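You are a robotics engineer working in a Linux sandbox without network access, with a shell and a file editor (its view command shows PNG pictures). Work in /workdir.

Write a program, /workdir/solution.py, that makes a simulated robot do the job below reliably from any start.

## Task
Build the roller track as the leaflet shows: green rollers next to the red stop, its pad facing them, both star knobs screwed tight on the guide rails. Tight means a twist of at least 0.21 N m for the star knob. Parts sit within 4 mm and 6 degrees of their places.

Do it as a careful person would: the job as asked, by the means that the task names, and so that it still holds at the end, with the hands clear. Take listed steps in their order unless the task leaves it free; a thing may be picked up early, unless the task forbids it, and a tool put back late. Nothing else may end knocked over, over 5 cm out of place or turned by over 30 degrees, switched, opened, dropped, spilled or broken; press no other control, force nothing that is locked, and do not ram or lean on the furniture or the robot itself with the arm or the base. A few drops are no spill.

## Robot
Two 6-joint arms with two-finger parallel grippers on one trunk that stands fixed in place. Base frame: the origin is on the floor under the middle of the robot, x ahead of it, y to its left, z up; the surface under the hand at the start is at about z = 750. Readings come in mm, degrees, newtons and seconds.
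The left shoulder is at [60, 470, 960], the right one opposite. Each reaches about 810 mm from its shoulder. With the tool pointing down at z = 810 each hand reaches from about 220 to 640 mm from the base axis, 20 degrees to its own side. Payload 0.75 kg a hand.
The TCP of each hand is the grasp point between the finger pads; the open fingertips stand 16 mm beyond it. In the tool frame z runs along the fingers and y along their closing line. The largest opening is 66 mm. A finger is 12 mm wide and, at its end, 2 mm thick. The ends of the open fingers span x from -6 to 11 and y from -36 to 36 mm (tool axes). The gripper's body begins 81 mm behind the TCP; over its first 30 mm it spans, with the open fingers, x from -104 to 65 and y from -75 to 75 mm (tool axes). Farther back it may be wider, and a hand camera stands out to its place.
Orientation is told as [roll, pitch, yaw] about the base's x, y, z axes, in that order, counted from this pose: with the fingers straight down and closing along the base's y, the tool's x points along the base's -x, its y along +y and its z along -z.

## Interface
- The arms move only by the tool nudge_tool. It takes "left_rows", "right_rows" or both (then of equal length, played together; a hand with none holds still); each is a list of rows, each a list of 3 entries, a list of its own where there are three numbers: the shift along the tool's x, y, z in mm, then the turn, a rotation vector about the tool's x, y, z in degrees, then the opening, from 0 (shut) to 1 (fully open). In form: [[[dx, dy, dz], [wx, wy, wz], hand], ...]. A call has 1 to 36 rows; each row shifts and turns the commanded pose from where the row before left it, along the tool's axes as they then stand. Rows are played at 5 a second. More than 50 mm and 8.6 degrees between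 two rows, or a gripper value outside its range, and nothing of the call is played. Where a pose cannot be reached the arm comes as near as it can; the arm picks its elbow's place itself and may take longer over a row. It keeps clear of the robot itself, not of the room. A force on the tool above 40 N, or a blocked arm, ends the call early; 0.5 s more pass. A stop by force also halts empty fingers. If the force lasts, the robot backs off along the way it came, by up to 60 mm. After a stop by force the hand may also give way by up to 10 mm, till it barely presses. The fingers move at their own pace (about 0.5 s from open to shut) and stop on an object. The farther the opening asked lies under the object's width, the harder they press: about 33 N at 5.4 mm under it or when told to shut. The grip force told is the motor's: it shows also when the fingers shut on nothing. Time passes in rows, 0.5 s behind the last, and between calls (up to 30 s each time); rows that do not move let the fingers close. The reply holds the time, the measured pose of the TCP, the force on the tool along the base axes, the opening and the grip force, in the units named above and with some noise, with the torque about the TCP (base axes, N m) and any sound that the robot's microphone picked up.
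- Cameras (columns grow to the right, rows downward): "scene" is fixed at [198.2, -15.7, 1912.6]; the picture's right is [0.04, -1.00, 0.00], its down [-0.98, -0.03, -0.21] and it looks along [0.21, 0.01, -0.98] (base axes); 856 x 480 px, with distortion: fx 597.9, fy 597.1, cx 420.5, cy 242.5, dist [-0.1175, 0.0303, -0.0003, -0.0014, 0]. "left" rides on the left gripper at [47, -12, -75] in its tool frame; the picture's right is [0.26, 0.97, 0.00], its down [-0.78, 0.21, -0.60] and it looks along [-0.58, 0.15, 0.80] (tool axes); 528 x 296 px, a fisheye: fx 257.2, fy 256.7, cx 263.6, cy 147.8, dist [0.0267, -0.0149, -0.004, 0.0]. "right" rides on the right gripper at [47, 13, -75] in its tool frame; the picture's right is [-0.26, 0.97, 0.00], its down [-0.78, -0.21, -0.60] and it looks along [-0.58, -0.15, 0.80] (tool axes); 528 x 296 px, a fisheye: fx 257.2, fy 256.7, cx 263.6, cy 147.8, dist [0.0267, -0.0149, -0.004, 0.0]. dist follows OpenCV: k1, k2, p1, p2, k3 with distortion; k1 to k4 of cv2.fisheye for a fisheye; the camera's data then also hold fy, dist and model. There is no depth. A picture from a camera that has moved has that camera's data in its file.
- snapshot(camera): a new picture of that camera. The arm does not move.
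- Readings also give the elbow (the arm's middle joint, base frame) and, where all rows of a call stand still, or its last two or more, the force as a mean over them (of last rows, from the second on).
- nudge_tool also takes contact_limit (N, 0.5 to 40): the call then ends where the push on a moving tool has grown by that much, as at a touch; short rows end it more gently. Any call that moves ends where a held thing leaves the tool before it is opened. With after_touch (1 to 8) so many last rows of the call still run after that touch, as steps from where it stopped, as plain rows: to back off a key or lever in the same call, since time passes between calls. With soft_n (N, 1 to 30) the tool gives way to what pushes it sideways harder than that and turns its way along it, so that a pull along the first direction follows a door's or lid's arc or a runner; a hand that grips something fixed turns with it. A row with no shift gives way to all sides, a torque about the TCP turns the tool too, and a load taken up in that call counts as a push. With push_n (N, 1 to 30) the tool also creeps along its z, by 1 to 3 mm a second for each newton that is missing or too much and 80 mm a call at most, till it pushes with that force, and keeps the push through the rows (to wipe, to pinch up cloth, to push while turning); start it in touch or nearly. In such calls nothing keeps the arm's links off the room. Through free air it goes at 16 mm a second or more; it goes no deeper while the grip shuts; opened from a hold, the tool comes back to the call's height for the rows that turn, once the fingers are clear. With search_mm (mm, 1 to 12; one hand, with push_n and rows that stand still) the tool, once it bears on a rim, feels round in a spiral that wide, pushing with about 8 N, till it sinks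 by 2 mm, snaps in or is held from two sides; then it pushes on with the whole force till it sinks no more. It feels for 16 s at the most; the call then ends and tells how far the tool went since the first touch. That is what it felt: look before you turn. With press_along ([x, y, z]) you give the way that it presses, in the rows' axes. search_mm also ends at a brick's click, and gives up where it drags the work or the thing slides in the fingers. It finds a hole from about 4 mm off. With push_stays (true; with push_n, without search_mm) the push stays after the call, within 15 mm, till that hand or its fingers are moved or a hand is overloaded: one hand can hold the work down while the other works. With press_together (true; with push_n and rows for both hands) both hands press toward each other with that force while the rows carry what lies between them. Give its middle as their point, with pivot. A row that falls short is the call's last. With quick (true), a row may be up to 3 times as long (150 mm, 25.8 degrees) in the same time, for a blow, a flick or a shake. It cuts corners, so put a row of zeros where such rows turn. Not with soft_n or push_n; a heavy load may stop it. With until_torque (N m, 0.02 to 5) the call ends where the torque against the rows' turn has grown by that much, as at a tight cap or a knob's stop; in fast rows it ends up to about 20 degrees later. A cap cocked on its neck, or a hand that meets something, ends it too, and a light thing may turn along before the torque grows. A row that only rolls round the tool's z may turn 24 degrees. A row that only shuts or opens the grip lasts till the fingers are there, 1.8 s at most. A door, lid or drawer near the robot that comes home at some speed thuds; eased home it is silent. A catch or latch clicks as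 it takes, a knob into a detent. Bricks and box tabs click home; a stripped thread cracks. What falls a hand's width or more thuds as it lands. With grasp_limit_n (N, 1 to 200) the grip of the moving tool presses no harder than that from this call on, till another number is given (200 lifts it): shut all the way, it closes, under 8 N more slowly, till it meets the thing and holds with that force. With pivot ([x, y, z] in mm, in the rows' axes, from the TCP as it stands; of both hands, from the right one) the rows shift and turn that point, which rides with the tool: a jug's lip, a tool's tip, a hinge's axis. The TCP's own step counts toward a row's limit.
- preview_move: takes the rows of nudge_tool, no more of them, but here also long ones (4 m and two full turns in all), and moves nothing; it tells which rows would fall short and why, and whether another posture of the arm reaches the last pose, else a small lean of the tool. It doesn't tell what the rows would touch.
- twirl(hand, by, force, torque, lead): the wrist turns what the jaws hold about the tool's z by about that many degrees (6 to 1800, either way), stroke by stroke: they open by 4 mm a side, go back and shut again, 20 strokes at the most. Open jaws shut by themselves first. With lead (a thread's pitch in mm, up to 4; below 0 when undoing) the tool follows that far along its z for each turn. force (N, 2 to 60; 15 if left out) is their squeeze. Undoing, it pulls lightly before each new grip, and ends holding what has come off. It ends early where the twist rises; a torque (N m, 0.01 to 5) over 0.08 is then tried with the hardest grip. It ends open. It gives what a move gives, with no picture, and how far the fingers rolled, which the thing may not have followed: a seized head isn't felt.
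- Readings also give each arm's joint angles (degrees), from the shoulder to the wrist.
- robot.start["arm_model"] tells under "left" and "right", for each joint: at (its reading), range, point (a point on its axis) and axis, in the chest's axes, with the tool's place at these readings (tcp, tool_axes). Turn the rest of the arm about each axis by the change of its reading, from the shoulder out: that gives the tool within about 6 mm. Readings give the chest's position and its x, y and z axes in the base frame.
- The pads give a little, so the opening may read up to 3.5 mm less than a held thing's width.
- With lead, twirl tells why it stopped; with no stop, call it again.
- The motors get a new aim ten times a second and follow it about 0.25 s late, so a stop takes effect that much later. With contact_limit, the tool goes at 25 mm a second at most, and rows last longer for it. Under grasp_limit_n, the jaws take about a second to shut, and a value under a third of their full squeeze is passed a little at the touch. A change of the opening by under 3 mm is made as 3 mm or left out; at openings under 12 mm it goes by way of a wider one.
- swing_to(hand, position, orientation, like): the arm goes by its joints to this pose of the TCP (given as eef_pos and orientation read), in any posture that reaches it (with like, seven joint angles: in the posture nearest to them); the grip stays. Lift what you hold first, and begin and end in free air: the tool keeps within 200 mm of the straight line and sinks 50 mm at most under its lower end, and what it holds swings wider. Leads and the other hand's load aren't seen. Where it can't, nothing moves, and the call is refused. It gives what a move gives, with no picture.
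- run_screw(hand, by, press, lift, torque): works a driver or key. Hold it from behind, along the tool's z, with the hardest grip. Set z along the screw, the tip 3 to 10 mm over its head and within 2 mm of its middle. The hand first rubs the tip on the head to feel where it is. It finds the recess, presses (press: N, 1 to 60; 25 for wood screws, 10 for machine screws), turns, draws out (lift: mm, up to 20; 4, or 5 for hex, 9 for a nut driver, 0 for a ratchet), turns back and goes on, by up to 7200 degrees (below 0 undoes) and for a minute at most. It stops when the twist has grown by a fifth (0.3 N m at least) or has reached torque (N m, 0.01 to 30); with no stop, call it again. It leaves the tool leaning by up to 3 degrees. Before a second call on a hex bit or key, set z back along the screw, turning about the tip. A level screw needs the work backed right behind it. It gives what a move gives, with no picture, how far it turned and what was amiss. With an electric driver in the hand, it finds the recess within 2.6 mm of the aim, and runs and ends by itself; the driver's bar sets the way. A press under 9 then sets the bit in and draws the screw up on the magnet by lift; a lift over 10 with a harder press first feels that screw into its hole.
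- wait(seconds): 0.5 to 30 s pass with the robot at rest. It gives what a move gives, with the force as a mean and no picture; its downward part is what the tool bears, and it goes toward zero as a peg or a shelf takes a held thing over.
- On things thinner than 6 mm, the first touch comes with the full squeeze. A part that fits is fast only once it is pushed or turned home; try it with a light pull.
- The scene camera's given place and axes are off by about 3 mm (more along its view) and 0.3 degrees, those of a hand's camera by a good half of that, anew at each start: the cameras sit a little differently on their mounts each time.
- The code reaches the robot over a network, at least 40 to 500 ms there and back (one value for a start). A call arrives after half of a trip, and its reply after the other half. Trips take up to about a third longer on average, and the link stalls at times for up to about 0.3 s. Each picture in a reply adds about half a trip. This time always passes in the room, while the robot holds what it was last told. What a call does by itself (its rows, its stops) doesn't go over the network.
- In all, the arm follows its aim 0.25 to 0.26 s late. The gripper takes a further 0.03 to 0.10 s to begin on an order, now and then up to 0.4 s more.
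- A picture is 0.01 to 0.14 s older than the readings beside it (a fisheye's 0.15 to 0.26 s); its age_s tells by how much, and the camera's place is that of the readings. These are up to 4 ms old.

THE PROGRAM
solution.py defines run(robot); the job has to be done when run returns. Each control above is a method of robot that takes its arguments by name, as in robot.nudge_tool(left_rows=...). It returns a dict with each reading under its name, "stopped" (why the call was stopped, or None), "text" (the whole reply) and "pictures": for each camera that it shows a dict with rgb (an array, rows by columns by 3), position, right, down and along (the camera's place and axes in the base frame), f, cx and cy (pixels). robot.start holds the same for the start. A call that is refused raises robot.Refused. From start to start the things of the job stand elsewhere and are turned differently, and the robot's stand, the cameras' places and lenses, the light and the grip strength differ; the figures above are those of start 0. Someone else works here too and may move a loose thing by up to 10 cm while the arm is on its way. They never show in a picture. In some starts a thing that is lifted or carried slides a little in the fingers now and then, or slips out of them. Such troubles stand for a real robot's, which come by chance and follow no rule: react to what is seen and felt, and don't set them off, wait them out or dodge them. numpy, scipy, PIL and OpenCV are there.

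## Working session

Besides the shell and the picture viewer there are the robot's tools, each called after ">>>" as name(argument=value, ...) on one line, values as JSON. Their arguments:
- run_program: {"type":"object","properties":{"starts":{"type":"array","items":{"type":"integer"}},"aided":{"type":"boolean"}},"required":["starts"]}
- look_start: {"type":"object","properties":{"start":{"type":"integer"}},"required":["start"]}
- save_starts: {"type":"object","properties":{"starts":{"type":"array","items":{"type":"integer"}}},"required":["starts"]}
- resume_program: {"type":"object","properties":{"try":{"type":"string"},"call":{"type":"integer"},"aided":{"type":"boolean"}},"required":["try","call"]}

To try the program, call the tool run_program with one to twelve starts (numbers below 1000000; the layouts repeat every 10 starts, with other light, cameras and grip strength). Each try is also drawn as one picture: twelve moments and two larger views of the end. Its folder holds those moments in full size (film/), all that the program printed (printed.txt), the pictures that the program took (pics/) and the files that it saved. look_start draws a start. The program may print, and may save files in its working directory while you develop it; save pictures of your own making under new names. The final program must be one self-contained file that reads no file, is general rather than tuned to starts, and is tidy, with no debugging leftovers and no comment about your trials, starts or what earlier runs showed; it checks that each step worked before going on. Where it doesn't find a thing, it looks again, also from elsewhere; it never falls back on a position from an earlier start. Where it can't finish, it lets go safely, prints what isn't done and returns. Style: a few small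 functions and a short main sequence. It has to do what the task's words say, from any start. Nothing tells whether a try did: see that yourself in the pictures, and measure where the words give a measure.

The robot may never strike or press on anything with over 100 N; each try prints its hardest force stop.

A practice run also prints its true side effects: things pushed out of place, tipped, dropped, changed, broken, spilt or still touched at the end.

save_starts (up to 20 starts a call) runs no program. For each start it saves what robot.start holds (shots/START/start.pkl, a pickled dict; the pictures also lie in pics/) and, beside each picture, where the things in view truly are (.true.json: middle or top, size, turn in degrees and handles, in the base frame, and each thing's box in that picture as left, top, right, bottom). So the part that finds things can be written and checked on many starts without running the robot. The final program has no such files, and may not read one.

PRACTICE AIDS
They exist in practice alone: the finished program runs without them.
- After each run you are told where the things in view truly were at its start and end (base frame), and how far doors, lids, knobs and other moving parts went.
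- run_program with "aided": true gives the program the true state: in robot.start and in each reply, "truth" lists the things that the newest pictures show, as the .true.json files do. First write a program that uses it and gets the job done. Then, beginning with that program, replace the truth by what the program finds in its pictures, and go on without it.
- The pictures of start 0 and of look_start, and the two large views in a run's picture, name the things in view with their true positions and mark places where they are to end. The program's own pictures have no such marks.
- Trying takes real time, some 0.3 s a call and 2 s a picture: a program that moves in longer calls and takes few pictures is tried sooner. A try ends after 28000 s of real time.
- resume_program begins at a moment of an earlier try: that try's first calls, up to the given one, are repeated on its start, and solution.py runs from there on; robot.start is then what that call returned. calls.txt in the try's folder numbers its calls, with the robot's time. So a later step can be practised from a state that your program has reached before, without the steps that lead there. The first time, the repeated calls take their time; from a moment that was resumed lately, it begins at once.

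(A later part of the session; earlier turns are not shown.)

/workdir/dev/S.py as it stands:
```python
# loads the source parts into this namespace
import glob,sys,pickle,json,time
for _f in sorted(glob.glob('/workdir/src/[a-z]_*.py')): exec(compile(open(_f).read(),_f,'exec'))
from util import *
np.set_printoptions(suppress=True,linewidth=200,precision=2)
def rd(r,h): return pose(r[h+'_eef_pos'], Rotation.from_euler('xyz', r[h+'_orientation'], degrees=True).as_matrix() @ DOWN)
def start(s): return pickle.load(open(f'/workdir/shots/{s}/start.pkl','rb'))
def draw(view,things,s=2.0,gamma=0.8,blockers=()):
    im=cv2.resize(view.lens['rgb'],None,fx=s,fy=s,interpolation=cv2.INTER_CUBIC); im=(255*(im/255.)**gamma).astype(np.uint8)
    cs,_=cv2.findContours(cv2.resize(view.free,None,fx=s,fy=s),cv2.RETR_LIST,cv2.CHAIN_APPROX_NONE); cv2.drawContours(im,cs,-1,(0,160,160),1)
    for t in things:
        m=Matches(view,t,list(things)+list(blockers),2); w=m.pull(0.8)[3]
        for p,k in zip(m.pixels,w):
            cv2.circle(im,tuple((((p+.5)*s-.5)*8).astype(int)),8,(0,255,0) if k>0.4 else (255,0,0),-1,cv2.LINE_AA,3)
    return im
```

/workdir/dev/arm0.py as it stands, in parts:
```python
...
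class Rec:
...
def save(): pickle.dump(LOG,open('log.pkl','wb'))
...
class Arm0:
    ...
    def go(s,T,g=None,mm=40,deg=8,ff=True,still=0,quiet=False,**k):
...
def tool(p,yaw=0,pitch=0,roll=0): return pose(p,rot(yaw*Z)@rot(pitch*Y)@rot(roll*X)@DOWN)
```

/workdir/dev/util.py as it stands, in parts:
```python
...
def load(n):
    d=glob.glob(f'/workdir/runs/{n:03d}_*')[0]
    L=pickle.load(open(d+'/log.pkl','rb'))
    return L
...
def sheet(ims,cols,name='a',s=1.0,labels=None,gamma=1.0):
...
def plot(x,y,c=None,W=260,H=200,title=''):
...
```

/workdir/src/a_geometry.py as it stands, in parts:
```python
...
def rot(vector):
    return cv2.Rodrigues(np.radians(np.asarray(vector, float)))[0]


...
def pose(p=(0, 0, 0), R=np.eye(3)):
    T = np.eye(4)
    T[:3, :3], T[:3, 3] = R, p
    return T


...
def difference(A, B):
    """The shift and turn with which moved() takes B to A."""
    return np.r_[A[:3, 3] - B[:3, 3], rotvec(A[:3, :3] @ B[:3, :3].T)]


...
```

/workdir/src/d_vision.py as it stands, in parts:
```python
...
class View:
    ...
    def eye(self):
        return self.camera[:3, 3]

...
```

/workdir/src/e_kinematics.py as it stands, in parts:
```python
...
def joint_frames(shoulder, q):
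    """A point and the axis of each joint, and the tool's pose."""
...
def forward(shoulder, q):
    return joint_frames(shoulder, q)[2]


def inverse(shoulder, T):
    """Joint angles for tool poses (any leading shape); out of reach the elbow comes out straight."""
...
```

View /workdir/v/a.png

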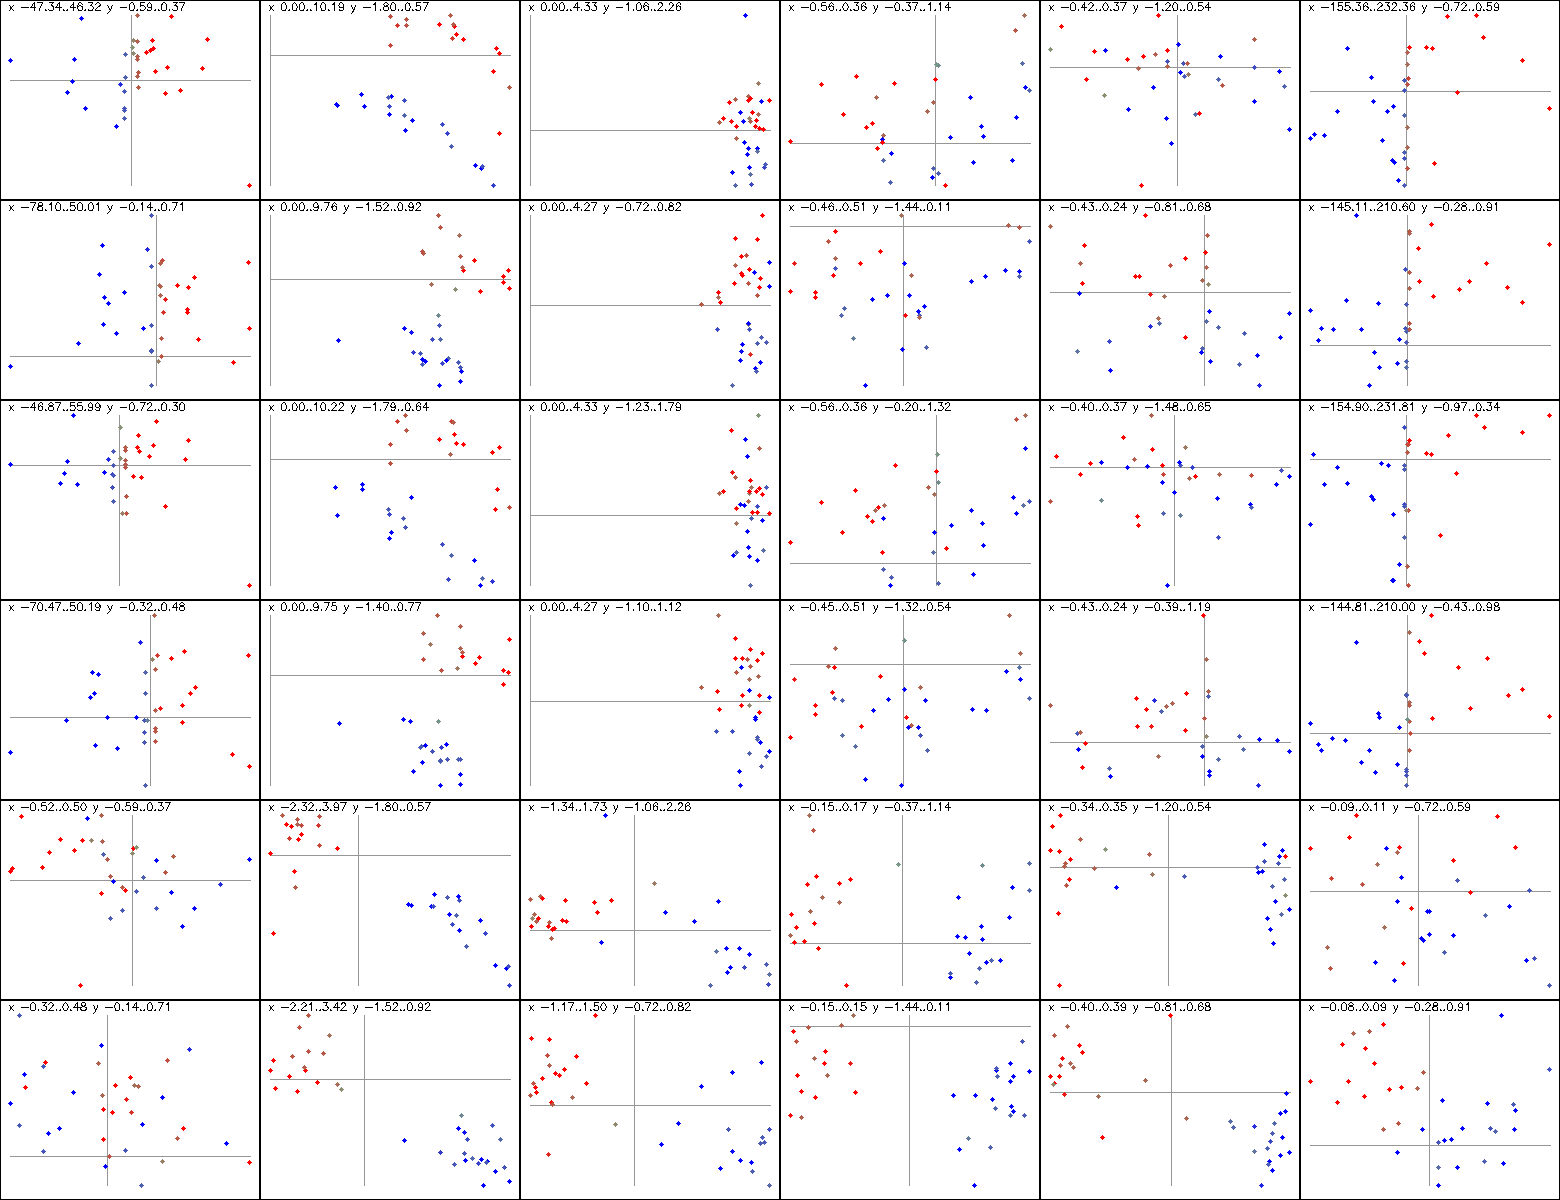

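```bash
cd /workdir/dev; export OMP_NUM_THREADS=1; cat > lag.py <<'E'
from S import *
from scipy.optimize import least_squares
D=[]
def state(sh,r,h):
    q=inverse(sh,rd(r,h)); P,A,T=joint_frames(sh,q); F=np.array(r[h+'_force'])
    hand=P[3]+T[:3,:3]@[0,0,80]; m=[(hand,1.0,5),((P[2]+P[3])/2,0.8,2),((P[1]+P[2])/2,0.8,1)]
    g=np.array([sum(A[j]@np.cross(c-P[j],[0,0,-9.8*kk])/1000 for c,kk,ll in m if j<=ll) for j in range(6)])
    return q,np.sum(A*(np.cross(P[3]-P,F)/1000+r[h+'_ft_torque']),1),g
for d in('004_start0','005_start0','005_start7'):
  L=pickle.load(open(f'/workdir/runs/{d}/log.pkl','rb'))
  for h in('left','right'):
    sh=np.array([60,470 if h=='left' else -470,960.]); p=state(sh,L[0][2],h); z=1000
    for n,kw,r in L[1:]:
        if h+'_rows' in kw:
            C=np.eye(4)
            for row in kw[h+'_rows']: C=C@pose(row[0],rot(row[1]))
            s=state(sh,r,h)
            if min(z,r[h+'_eef_pos'][2])>850 and not any('reach' in k for k in r): D.append((sh,p,C,s))
            p=s; z=r[h+'_eef_pos'][2]
print(len(D))
def res(x,H):
    o=[]
    for sh,(q0,t0,g0),C,(q1,t1,g1) in D:
        A=forward(sh,q0-x[:6]*t0-x[6:]*g0); M=forward(sh,q0)[:3,:3]
        if H==1: B=A@C
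        if H==2: B=pose(A[:3,3]+M@C[:3,3],M@C[:3,:3]@M.T@A[:3,:3])
        if H==3: B=pose(A[:3,3]+M@C[:3,3],A[:3,:3]@C[:3,:3])
        if H==4: B=pose(A[:3,3],M)@C
        o.append(inverse(sh,B)-(q1-x[:6]*t1-x[6:]*g1))
    return np.array(o)
for H in(1,2,3,4):
    x=least_squares(lambda x:np.r_[res(x,H).ravel(),x[6:]],np.zeros(12),loss='soft_l1',f_scale=.05).x; r=res(x,H); print(H,x,r.std(0),np.median(abs(r),0))
ims=[plot([d[3][2][j] if 0<j<5 else d[3][0][j]-d[1][0][j] for d in D],[d[3][1][j] for d in D],[(d[3][0][j]-d[1][0][j])/3 for d in D],400,300) for j in range(6)]
sheet(ims,3)
E
python3 lag.py
```

```text
223
1 [0.19 0.34 0.31 1.45 0.52 1.77 0.   0.1  0.07 0.22 0.24 0.  ] [0.24 0.37 0.6  0.24 0.39 0.35] [0.15 0.19 0.21 0.19 0.22 0.23]
2 [ 0.1   0.14  0.17  0.96  0.03  1.92 -0.    0.01  0.   -0.21 -0.09  0.  ] [0.28 0.69 0.71 0.44 0.6  0.48] [0.17 0.51 0.34 0.26 0.34 0.25]
3 [ 0.11  0.28  0.32  1.52  0.59  1.81 -0.    0.02  0.14  0.12  0.13  0.  ] [0.25 0.42 0.65 0.28 0.49 0.37] [0.16 0.24 0.25 0.19 0.24 0.23]
4 [ 0.05 -0.    0.07  1.34 -0.08  1.95 -0.    0.01 -0.01 -0.1  -0.25  0.  ] [0.3  0.96 0.72 0.46 0.52 0.45] [0.17 0.78 0.31 0.25 0.35 0.24]
```

View /workdir/v/a.png

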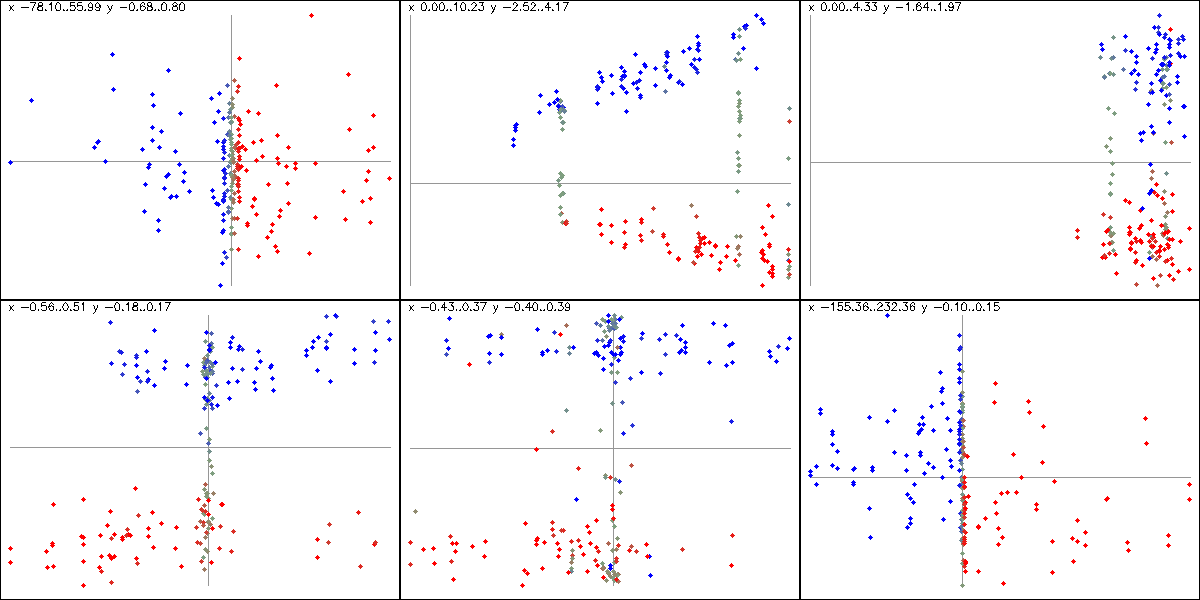

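```bash
cd /workdir/dev; export OMP_NUM_THREADS=1; sed -i '/^for H in/,$d' lag.py; cat > lag2.py <<'E'
from lag import *
x=np.array([.2,.34,.3,1.5,.55,1.8,0,0,0,0,0,0]); r=res(x,1)
for i,(sh,(q0,t0,g0),C,(q1,t1,g1)) in enumerate(D):
    if 0<=i<75 and (i%2==0 or i>55): 
        A=forward(sh,q0-x[:6]*t0)@C; B=forward(sh,q1-x[:6]*t1)
        print(i,int(sh[1]),(q1-q0).round(1),r[i],difference(A,B).round(1))
E
python3 lag2.py
```

```text
223
0 470 [ 40.2 -21.9  44.5  -0.5 -22.9  40.3] [-0.5  -0.59  0.43  0.61  0.12 -0.68] [-2.8  0.2  0.6  0.6 -0.1  0. ]
2 470 [ 0.   0.2 -0.5  0.   0.3  0. ] [ 0.02 -0.18  0.49  0.06 -0.26 -0.01] [ 0.3  0.3 -0.6  0.1 -0.   0. ]
4 470 [-0.   0.1 -1.   0.1  0.6  0. ] [-0.02 -1.11  0.52 -0.11 -0.95 -0.05] [ 1.3 -2.6  8.  -1.3 -0.8 -0. ]
6 470 [ 0.   0.   0.  -0.   0.1  0. ] [-0.02  0.05  0.02 -0.33 -0.1   0.11] [-0.9 -1.  -0.7 -0.2  0.3 -0.2]
8 470 [-48.4 -55.7  84.9   4.9 -23.5 -52.7] [ 1.04 -0.24 -0.22 -1.    0.29  1.17] [1.8 0.3 1.7 0.3 0.9 0.2]
10 -470 [ 0.1  0.1 -0.3  0.1 -0.6 -0.1] [ 0.01 -0.08  0.32  0.11  0.09  0.49] [-1.5 -0.8 -0.9 -0.2  0.3 -0.5]
12 -470 [-3.9  0.2 -1.3  0.2  0.2 -0.4] [ 0.17 -0.68  0.66  0.1  -0.38 -0.06] [-2.1  0.7  2.8  0.3 -0.2  0.2]
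14 -470 [ 0.2  0.   0.1 -1.7  0.1  0.1] [ 0.1   0.03 -0.14 -0.18 -0.03 -0.23] [ 0.3  0.7  0.5 -0.  -0.2  0.3]
16 -470 [ 0.3 -0.2  1.4  1.1 -1.4  1.1] [ 0.22  0.43 -0.48 -0.2   0.31  0.07] [-0.4  1.4 -1.4 -0.3  0.   0.2]
18 -470 [ 0.3  0.  -0.  -0.9 -0.7 -1.3] [ 0.08 -0.1   0.13  0.02 -0.37  0.08] [ 0.   1.1  0.2  0.3 -0.2 -0. ]
20 -470 [ 0.7 -1.   1.  -0.3  1.1 -0.2] [ 0.24 -0.24 -0.07 -0.62 -0.    0.61] [ 0.3  0.3  2.5 -0.2 -0.7 -0.3]
22 -470 [-0.7 -0.3  0.8  0.6 -0.9  0.2] [ 0.12 -0.05 -0.33  0.08  0.39 -0.15] [-0.9  1.   2.1  0.   0.1  0.2]
24 -470 [-1.3  0.1 -0.3  2.   0.1  2.4] [ 0.   -0.23  0.66 -0.04 -0.08  0.31] [-1.7 -1.8 -1.3 -0.3  0.2 -0.3]
26 -470 [ 0.3 -0.3 -0.2 -0.6  0.2 -0. ] [-0.03  0.19 -0.09  0.27  0.01 -0.02] [-0.3  0.6 -1.2  0.1  0.3 -0. ]
28 -470 [-0.8  0.1 -0.2  0.2  0.3  0. ] [-0.07  0.04  0.35  0.2  -0.39 -0.21] [-0.1 -0.  -2.2  0.1  0.1  0.1]
30 -470 [-0.  -0.   0.  -0.5 -0.1 -0.2] [-0.03  0.14 -0.38 -0.05  0.06 -0.6 ] [ 1.3  0.6  0.7  0.1 -0.2  0.6]
32 -470 [ 0.7 -0.1  0.2  0.6  0.3  0.5] [-0.02  0.22 -0.11  0.04  0.28 -0.12] [-0.4 -0.5 -1.3 -0.2  0.3  0.1]
34 -470 [ 1.2  0.  -0.6 -0.2 -0.1  0.7] [-0.02 -0.3   0.39  0.   -0.42 -0.44] [ 0.1 -0.1  0.7  0.2 -0.2  0.4]
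36 -470 [-0.   0.  -0.1 -0.5  0.4  0. ] [ 0.38 -0.14  0.59 -0.24 -0.46  0.43] [-2.4  1.3 -1.8 -0.1 -0.2 -0. ]
38 -470 [ 0.5 -0.1  0.3  0.2 -0.2  0.3] [ 0.22  0.08 -0.57 -0.14  0.27  0.38] [-0.   2.1  2.2  0.1 -0.3 -0.1]
40 -470 [-31.5 -40.2  65.2   0.6 -24.4 -31.5] [-0.02 -0.21  0.17 -0.93  0.18  0.5 ] [-0.8 -3.1  0.3 -0.8 -0.1  0. ]
42 -470 [-0.1  1.2  0.2 -0.1 -1.3 -1.8] [-0.09  0.36 -0.07 -0.26 -0.19 -0.1 ] [ 1.  -1.  -1.4 -0.2  0.   0.2]
44 -470 [-1.4 -0.2 -0.3 -1.5 -0.2  1.4] [-0.17  0.26 -0.04 -0.41  0.25  0.03] [-0.4 -2.2 -1.1 -0.4  0.4  0. ]
46 -470 [-0.7  1.7 -0.2  2.   0.3 -0.9] [ 0.2   0.24 -0.08 -0.43 -0.05 -0.01] [ 0.4 -0.2 -0.9 -0.4  0.   0.5]
48 -470 [-0.4  0.2  0.  -1.4  1.1  1.9] [-0.21  0.04 -0.22 -0.13  0.04  0.08] [ 1.6 -1.1  0.8 -0.1 -0.2 -0.2]
50 -470 [-0.6 -0.1 -0.9  0.2 -3.6 -2.3] [-0.14 -0.18 -0.    0.13 -0.35 -0.7 ] [ 1.4 -0.1  1.1  0.2 -0.5  0.5]
52 -470 [-1.2  2.8 -0.4 -0.6 -1.4  0.2] [-0.48 -0.28 -0.13  0.27  0.23 -0.14] [ 0.8 -1.4  1.9  0.3 -0.1 -0.5]
54 -470 [-1.4  2.1 -0.7 -1.1 -0.6 -0.2] [-0.39  0.21 -0.18  0.04  0.18 -0.05] [ 0.7 -1.7 -0.2 -0.   0.2 -0.4]
56 -470 [ 0.9 -0.4 -0.1 -0.2  0.4  0.4] [ 0.19  0.1  -0.1  -0.18  0.28  0.34] [-0.5  0.3 -0.  -0.2  0.2 -0.1]
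57 -470 [-0.6 -0.7  0.   0.7  0.6  0.1] [-0.43  0.02  0.02  0.05 -0.02 -0.45] [ 0.4 -1.9 -0.2  0.   0.  -0. ]
58 -470 [-0.5 -0.  -0.3  0.2  0.  -0.5] [ 0.39 -0.04 -0.04 -0.53 -0.35  0.3 ] [ 1.3  0.8  0.4 -0.3 -0.5  0.4]
59 -470 [-0.   0.  -0.1 -0.6  0.3  0.5] [-0.13  0.1   0.07  0.24  0.04  0.4 ] [-0.7 -0.1 -0.8  0.1  0.3 -0.7]
60 -470 [-0.   0.   0.1  0.2 -0.1 -0. ] [-0.1  -0.23  0.27  0.13 -0.2  -0.19] [-0.7 -0.3 -0.   0.1 -0.1  0. ]
61 -470 [ 0.4 -0.   0.5 -1.  -0.1 -0.1] [ 0.47  0.18 -0.2  -0.27  0.25 -0.  ] [-0.1  1.5  0.  -0.3  0.2  0.6]
62 -470 [-0.3 -0.   0.1  1.3  0.1 -0.7] [-0.29  0.02  0.11  0.11 -0.22  0.28] [ 0.3 -1.  -0.6  0.1 -0.1 -0.6]
63 -470 [ 0.1 -0.2  0.1  0.1  0.   0.1] [ 0.44  0.02 -0.12 -0.23  0.07  0.03] [ 0.   1.6  0.4 -0.2 -0.1  0.5]
64 -470 [-0.3 -0.   0.  -0.2 -0.3  0.3] [-0.49 -0.11 -0.16  0.18  0.21  0.16] [ 0.9 -1.7  1.3  0.2 -0.  -0.7]
65 -470 [ 0.3 -0.   0.   0.  -0.  -0.1] [ 0.42  0.03  0.16  0.04  0.06 -0.24] [-1.8  1.8 -0.8 -0.   0.2  0.6]
66 -470 [ 0.   0.  -0.  -0.1  0.2 -0. ] [-0.36  0.02 -0.03  0.29 -0.03  0.03] [ 0.5 -0.8  0.1  0.2  0.  -0.5]
67 -470 [-0.2 -0.1  0.3 -0.2 -0.4 -0.1] [ 0.23  0.17 -0.29 -0.43  0.23  0.29] [ 0.9  0.1  0.4 -0.4  0.   0.2]
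68 -470 [ 0.7  0.  -0.  -0.4 -0.   0.5] [-0.29 -0.09  0.15  0.45  0.03 -0.67] [-0.8 -0.4 -0.2  0.3  0.2  0.1]
69 -470 [-0.   0.  -0.7  1.3  0.2 -0.6] [ 0.14 -0.08  0.23 -0.17 -0.25  0.14] [-0.5  0.  -0.6 -0.1 -0.1  0.1]
70 -470 [ 0.  -0.   0.1 -0.4  0.4  0.6] [-0.14 -0.14 -0.06  0.01  0.01  0.29] [ 0.7 -0.5  1.   0.1 -0.2 -0.4]
71 -470 [ 39.5  50.8 -89.2  -1.2  38.7  60.1] [ 0.12 -1.24  0.46  0.61 -0.22  0.32] [-3.   1.4  9.6  1.2 -0.1 -0.1]
72 -470 [-0.   0.2 -0.4 -0.   0.2 -0. ] [-0.08 -0.13  0.46 -0.02 -0.18 -0.02] [ 0.5 -0.7 -1.  -0.1  0.1 -0.1]
73 -470 [-0.  -0.4  1.1 -0.  -0.3 -0. ] [ 0.01  0.85 -0.81  0.22  0.68 -0.05] [-1.3 -0.4 -4.2 -0.4  0.6  0.1]
74 -470 [-0.   1.8 -2.2  0.   0.9 -0. ] [-0.07 -1.09  2.53 -0.04 -0.89  0.06] [-0.3 -1.9 -1.5 -0.5  0.3 -0.1]
```

```bash
cd /workdir/dev; export OMP_NUM_THREADS=1; cat e2.py; cat > lag2.py <<'E'
from lag import *
ims=[]
for a,b in((10,40),(41,71)):
    sh=D[a][0]; A=forward(sh,D[a][1][0]); Qc=[];Q=[];Tq=[]
    for i in range(a,b): A=A@D[i][2]; Qc.append(inverse(sh,A)); Q.append(D[i][3][0]); Tq.append(D[i][3][1])
    Qc,Q,Tq=map(np.array,(Qc,Q,Tq)); dq=np.diff(Q,axis=0); print(Q[0])
    for j in range(6): ims.append(plot(dq[:,j],(Qc-Q)[1:,j],np.linspace(-1,1,len(dq)),260,260))
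    for j in range(6): ims.append(plot(Tq[1:,j],(Qc-Q)[1:,j],np.linspace(-1,1,len(dq)),260,260))
sheet(ims,6)
E
python3 lag2.py
```

```text
def run(robot):
    x = X(robot); rg=np.random.default_rng(0)
    try:
        x.go('left', tool([330,420,1000],0,0))
        for c in ([420,-100,930],[330,-400,900]):
            q0=ik('right',tool(c,20,0))
            x.go('right', fk('right',q0))
            for i in range(2): x.show('right',x.call('wait',seconds=1.0))
            for i in range(30):
                q=q0+rg.normal(size=6)*(1.0 if i<15 else 0.4)
                x.go('right', fk('right',q))
                if i%10==0: x.show('right',x.call('wait',seconds=2.0))
        for h,c in (('right',[380,-20,900]),('left',[380,20,900])):
            x.go(h, tool([c[0],c[1],960],0,0))
            x.go(h, tool([410,-20 if h=='right' else 20,880],90 if h=='right' else -90,15))
            for g in (1,.75,.5,.25,0):
                x.go(h,x.cmd[h],g=g,still=2); x.snap(h)
            x.go(h, tool([c[0],c[1],980],0,0),g=1)
            x.go(h, tool([330,-420 if h=='right' else 420,1000],0,0))
    finally:
        x.save()
223
[45.66 34.14 64.15  0.41 81.41 25.7 ]
[ 14.21  -6.29 129.84   0.87  56.22  -5.57]
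```

View /workdir/v/a.png

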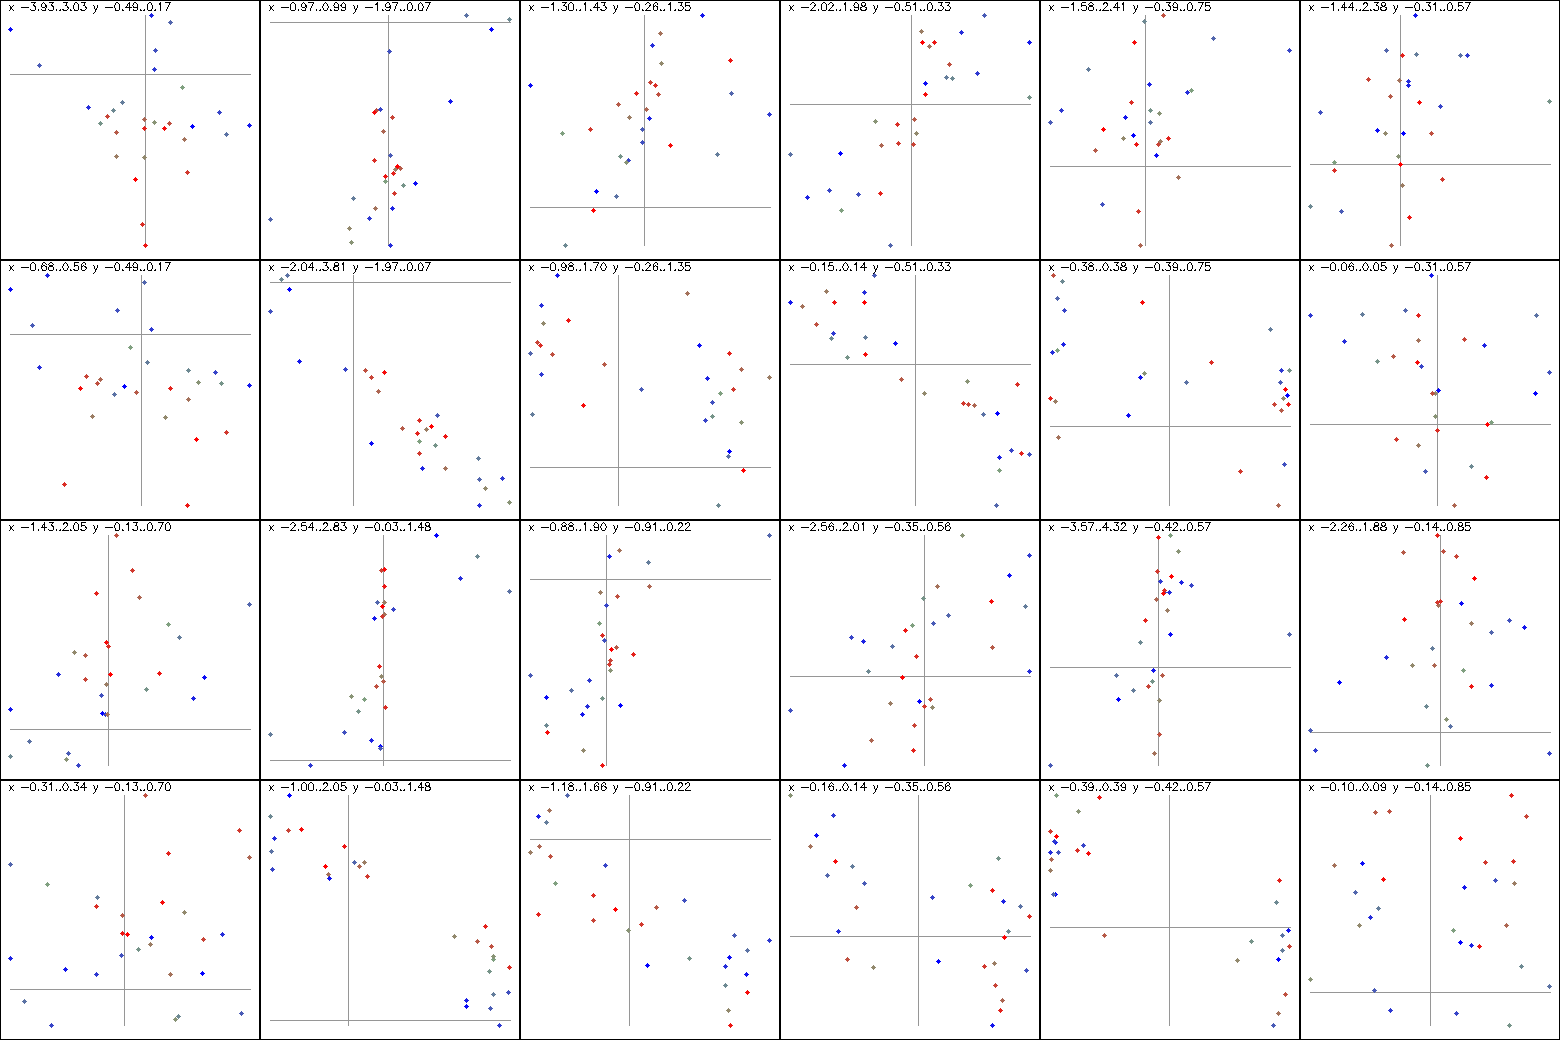

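```bash
cd /workdir/dev; cat > e4.py <<'E'
def run(robot):
    robot=Rec(robot); a=Arm0(robot,'right')
    try:
        a.go(tool([540,-470,880]))
        Z0=[[0,0,0],[0,0,0],1]
        def step(v,still=0,w=[0,0,0]): robot.nudge_tool(right_rows=[[list(map(float,v)),w,1]]+[Z0]*still)
        for i in range(4): step([0,0,0])
        for i in range(6): step([0,0.02,0])
        for still in(0,2):
            for sg in(1,-1):
                for i in range(10): step([0,0.5*sg,0],still)
        for ax,d,n in((X,.7,12),(Z,1.5,14)):
            for sg in(1,-1):
                for i in range(n): step(ax*d*sg)
        for i in range(8): robot.nudge_tool(right_rows=[[[0,20,0],[0,0,0],1],Z0,[[0,-10,0],[0,0,0],1],[[0,-10,0],[0,0,0],1]])
    finally: save()
E
cat ../src/[a-e]_*.py arm0.py e4.py > ../solution.py
```

```text
(no output)
```

>>> run_program(starts=[0], aided=true)

```text
start 0: the program ran to its end; ended at 148 s after 111 calls; force stops 0; side effects: none; picture: runs/006_start0/film.png
truly, at the start (base frame, mm): blue track frame middle [425.0, -20.0, 803.0], turned -90.0 degrees; steel roller middle [365.0, 244.0, 777.0], turned -90.0 degrees; steel roller middle [365.0, 374.0, 777.0], turned -90.0 degrees; steel roller middle [525.0, 245.0, 777.0], turned -90.0 degrees; steel roller middle [499.0, 428.0, 777.0], turned 12.0 degrees; green brake roller middle [365.0, 309.0, 777.0], turned -90.0 degrees; green brake roller middle [525.0, 310.0, 777.0], turned -90.0 degrees; red end stop middle [538.0, -445.0, 792.0], turned -60.0 degrees; yellow guide rail middle [445.0, -256.0, 772.0], turned -180.0 degrees; yellow guide rail middle [445.0, -322.0, 772.0], turned -180.0 degrees; star knob middle [325.0, -410.0, 775.0], turned 90.0 degrees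; star knob middle [331.0, -489.0, 766.0], turned -6.0 degrees; roller track board middle [445.0, -20.0, 762.0], turned -90.0 degrees
truly, at the end (base frame, mm): blue track frame middle [425.0, -20.0, 803.0], turned -90.0 degrees; steel roller middle [365.0, 244.0, 777.0], turned -90.0 degrees; steel roller middle [365.0, 374.0, 777.0], turned -90.0 degrees; steel roller middle [525.0, 245.0, 777.0], turned -90.0 degrees; steel roller middle [499.0, 428.0, 777.0], turned 12.0 degrees; green brake roller middle [365.0, 309.0, 777.0], turned -90.0 degrees; green brake roller middle [525.0, 310.0, 777.0], turned -90.0 degrees; red end stop middle [538.0, -445.0, 792.0], turned -60.0 degrees; yellow guide rail middle [445.0, -256.0, 772.0], turned -180.0 degrees; yellow guide rail middle [445.0, -322.0, 772.0], turned -180.0 degrees; star knob middle [325.0, -410.0, 775.0], turned 90.0 degrees; star knob middle [331.0, -489.0, 766.0], turned -6.0 degrees; roller track board middle [445.0, -20.0, 762.0], turned -90.0 degrees
1 right 3.6 [ 538.3 -467.4  872. ] err [-1.7  2.6 -8.   1.   1.1 -0.5] F [1.8, -0.5, 4.6] [-0.04, 0.35, 0.0] op 66.0 0.0 []
```

```bash
cd /workdir/dev; export OMP_NUM_THREADS=1; cat > t.py <<'E'
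from S import *
L=load(6); sh=np.array([60,-470,960.]); h='right'; T0=rd(L[1][2],h); q0=inverse(sh,T0); C=T0
for n,kw,r in L[2:]:
    for row in kw[h+'_rows']: C=C@pose(row[0],rot(row[1]))
    T=rd(r,h); print(len(kw[h+'_rows']),' '.join('%.1f'%x for x in difference(C,T0)[:3]),'|',' '.join('%.1f'%x for x in difference(T,T0)))
E
python3 t.py | paste - - | column -t -s$'\t'
```

```text
bash: column: command not found
```

```bash
cd /workdir/dev; export OMP_NUM_THREADS=1; python3 t.py | sed 's/-0\.0/0/g; s/\b0\.0/0/g'
```

```text
1 0 0 0 | 0 0.5 -0.8 0 0 0.2
1 0 0 0 | -0.1 0.5 -1.1 0 0 0.2
1 0 0 0 | -0.2 0.6 -1.3 0 0.1 0.2
1 0 0 0 | -0.3 0.8 -1.4 0 0.1 0.2
1 0 0 0 | -0.4 0.8 -1.7 0 0.1 0.2
1 0 0 0 | -0.5 0.9 -1.9 0 0.1 0.2
1 0 0.1 0 | -0.4 0.7 -2.0 0 0.1 0.2
1 0 0.1 0 | -0.5 0.7 -2.2 0 0.2 0.2
1 0 0.1 0 | -0.6 0.7 -2.3 0 0.2 0.2
1 0 0.1 0 | -0.6 0.8 -2.5 0 0.2 0.2
1 0 0.6 0 | -0.9 0.7 -2.7 0 0.2 0.2
1 0 1.1 0 | -1.0 0.7 -3.0 0 0.2 0.3
1 0 1.6 0 | -1.7 0.8 -3.7 0 0.4 0.3
1 0 2.1 0 | -1.8 0.8 -3.9 0 0.4 0.3
1 0 2.6 0 | -1.8 0.9 -4.1 0 0.4 0.3
1 0 3.1 0.1 | -1.8 1.5 -4.1 0 0.4 0.3
1 0 3.6 0.1 | -1.9 1.6 -4.3 0 0.4 0.3
1 0 4.1 0.1 | -2.1 2.4 -4.4 0 0.4 0.4
1 0 4.6 0.1 | -1.9 2.8 -4.6 0 0.4 0.4
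1 0 5.1 0.1 | -2.1 3.5 -4.6 0 0.4 0.4
1 0 4.6 0.1 | -2.2 3.6 -4.7 0 0.4 0.4
1 0 4.1 0.1 | -2.3 3.6 -4.8 0 0.5 0.4
1 0 3.6 0.1 | -2.4 3.6 -5.0 0 0.5 0.4
1 0 3.1 0.1 | -2.4 3.6 -5.1 0 0.5 0.4
1 0 2.6 0 | -2.7 3.6 -5.3 0 0.5 0.4
1 0 2.1 0 | -2.8 3.6 -5.4 0 0.5 0.4
1 0 1.6 0 | -2.8 2.4 -5.6 0 0.5 0.3
1 0 1.1 0 | -2.9 2.4 -5.7 0 0.5 0.3
1 0 0.6 0 | -3.0 1.6 -5.9 0 0.5 0.4
1 0 0.1 0 | -2.9 0.6 -6.0 0 0.6 0.4
3 0 0.6 0 | -2.9 0.6 -6.0 0 0.6 0.4
3 0 1.1 0 | -2.9 0.5 -6.0 0 0.6 0.4
3 0 1.6 0 | -2.9 0.5 -6.1 0 0.5 0.4
3 0 2.1 0 | -2.9 0.5 -6.1 0 0.5 0.4
3 0 2.6 0 | -3.1 1.4 -6.2 0 0.5 0.4
3 0 3.1 0.1 | -3.0 1.5 -6.2 0 0.5 0.4
3 0 3.6 0.1 | -2.9 2.4 -6.0 0 0.6 0.4
3 0 4.1 0.1 | -2.9 2.5 -6.0 0 0.6 0.4
3 0 4.6 0.1 | -2.9 3.1 -6.1 0 0.6 0.4
3 0 5.1 0.1 | -2.9 3.9 -5.9 0 0.6 0.4
3 0 4.6 0.1 | -2.9 3.9 -6.0 0 0.6 0.4
3 0 4.1 0.1 | -2.9 4.0 -6.0 0 0.6 0.4
3 0 3.6 0.1 | -2.8 4.0 -6.0 0 0.6 0.4
3 0 3.1 0.1 | -2.8 3.9 -6.0 0 0.6 0.4
3 0 2.6 0 | -2.7 3.0 -6.2 0 0.6 0.3
3 0 2.1 0 | -2.7 3.0 -6.3 0 0.5 0.3
3 0 1.6 0 | -2.7 2.3 -6.1 0 0.5 0.3
3 0 1.1 0 | -2.7 2.2 -6.1 0 0.5 0.3
3 0 0.6 0 | -2.7 1.3 -6.2 0 0.5 0.4
3 0 0.1 0 | -2.8 1.3 -6.3 0 0.6 0.4
1 -0.7 0.1 0 | -2.9 1.2 -6.3 0 0.6 0.4
1 -1.4 0.1 0 | -4.3 1.2 -7.4 0 0.8 0.4
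1 -2.1 0.1 0 | -4.8 1.2 -7.9 0 0.9 0.3
1 -2.8 0.1 0.1 | -5.5 0.9 -8.3 0 1.0 0.3
1 -3.5 0.2 0.1 | -6.5 0.7 -9.8 0 1.1 0.3
1 -4.2 0.2 0.1 | -7.4 0.9 -10.8 0 1.2 0.3
1 -4.9 0.2 0.1 | -7.6 0.8 -10.8 0 1.2 0.3
1 -5.6 0.2 0.1 | -9.4 0.1 -12.2 0.1 1.4 0.4
1 -6.3 0.2 0.1 | -9.9 0.1 -12.7 0.1 1.5 0.4
1 -7.0 0.2 0.1 | -10.8 -0.1 -13.7 0.1 1.6 0.4
1 -7.7 0.2 0.1 | -11.7 0 -12.9 0.1 1.5 0.4
1 -8.4 0.2 0.2 | -11.7 0 -12.8 0.1 1.5 0.4
1 -7.7 0.2 0.1 | -11.7 0 -12.6 0.1 1.5 0.4
1 -7.0 0.2 0.1 | -11.7 -0.1 -12.5 0.1 1.4 0.4
1 -6.3 0.2 0.1 | -11.6 -0.3 -12.5 0.1 1.4 0.4
1 -5.6 0.2 0.1 | -11.4 -0.3 -12.3 0.1 1.3 0.4
1 -4.9 0.2 0.1 | -11.1 -0.2 -11.4 0.1 1.2 0.4
1 -4.2 0.2 0.1 | -9.7 -0.1 -10.7 0.1 1.1 0.4
1 -3.5 0.2 0.1 | -8.3 -0.3 -8.8 0.1 0.9 0.4
1 -2.8 0.1 0.1 | -7.9 0 -8.2 0.1 0.8 0.4
1 -2.1 0.1 0 | -6.2 -0.3 -6.3 0.1 0.6 0.4
1 -1.4 0.1 0 | -4.6 -0.3 -4.8 0.1 0.4 0.4
1 -0.7 0.1 0 | -4.4 -0.3 -4.7 0.1 0.4 0.4
1 0 0.1 0 | -3.8 -0.2 -4.2 0.1 0.3 0.4
1 0 0.1 -1.5 | -3.6 -0.2 -5.5 0.1 0.4 0.4
1 -0.1 0.2 -3.0 | -3.5 -0.2 -5.5 0.1 0.4 0.4
1 -0.1 0.2 -4.5 | -3.0 -0.3 -5.9 0.1 0.3 0.4
1 -0.1 0.2 -6.0 | -2.6 -0.1 -7.8 0.1 0.2 0.4
1 -0.1 0.3 -7.5 | -2.0 -0.1 -8.2 0.1 0 0.4
1 -0.2 0.3 -9.0 | -1.7 -0.4 -10.5 0.1 0.1 0.4
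1 -0.2 0.3 -10.5 | -1.8 0.1 -11.8 0.1 0 0.3
1 -0.2 0.3 -12.0 | -1.5 -0.1 -13.1 0.1 0 0.3
1 -0.3 0.4 -13.5 | -1.7 -0.1 -14.2 0 0 0.3
1 -0.3 0.4 -15.0 | -1.7 0 -15.3 0 0 0.3
1 -0.3 0.4 -16.5 | -1.9 0 -16.7 0 0 0.3
1 -0.3 0.4 -18.0 | -1.9 0.3 -18.8 0 0 0.3
1 -0.4 0.5 -19.5 | -1.9 0.2 -19.7 0 -0.1 0.3
1 -0.4 0.5 -21.0 | -1.8 0 -21.8 0 -0.1 0.3
1 -0.4 0.5 -19.5 | -2.0 0 -22.1 0 0 0.3
1 -0.3 0.4 -18.0 | -2.2 0 -22.3 0 0.1 0.3
1 -0.3 0.4 -16.5 | -3.1 0 -22.3 0 0.2 0.3
1 -0.3 0.4 -15.0 | -3.7 0 -22.2 0 0.5 0.3
1 -0.3 0.4 -13.5 | -4.3 0.1 -21.6 0.1 0.7 0.3
1 -0.2 0.3 -12.0 | -4.6 0.1 -21.5 0.1 0.9 0.4
1 -0.2 0.3 -10.5 | -4.4 -0.1 -20.6 0.1 0.9 0.4
1 -0.2 0.3 -9.0 | -4.4 0.1 -19.9 0.1 1.0 0.4
1 -0.1 0.3 -7.5 | -4.7 0.1 -19.6 0.1 1.1 0.4
1 -0.1 0.2 -6.0 | -5.0 0 -19.0 0.1 1.3 0.4
1 -0.1 0.2 -4.5 | -5.5 0 -18.6 0.1 1.4 0.4
1 -0.1 0.2 -3.0 | -5.4 0.1 -18.3 0.1 1.4 0.4
1 0 0.1 -1.5 | -5.4 0.1 -16.8 0.1 1.6 0.4
1 0 0.1 0 | -5.6 0.2 -15.8 0.1 1.7 0.4
4 0 0.1 0 | -5.3 0.7 -14.7 0.1 1.6 0.2
4 0 0.1 0 | -5.5 0.3 -14.1 0.1 1.6 0.2
4 0 0.1 0 | -5.1 -1.2 -13.4 0.1 1.5 0.3
4 0 0.1 0 | -5.1 -0.4 -13.0 0.1 1.4 0.2
4 0 0.1 0 | -5.1 -0.1 -12.8 0.1 1.4 0.2
4 0 0.1 0 | -4.8 0.7 -12.7 0.1 1.4 0.2
4 0 0.1 0 | -4.8 0.4 -12.4 0.1 1.3 0.2
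4 0 0.1 0 | -4.8 -0.4 -12.0 0.1 1.3 0.2
```

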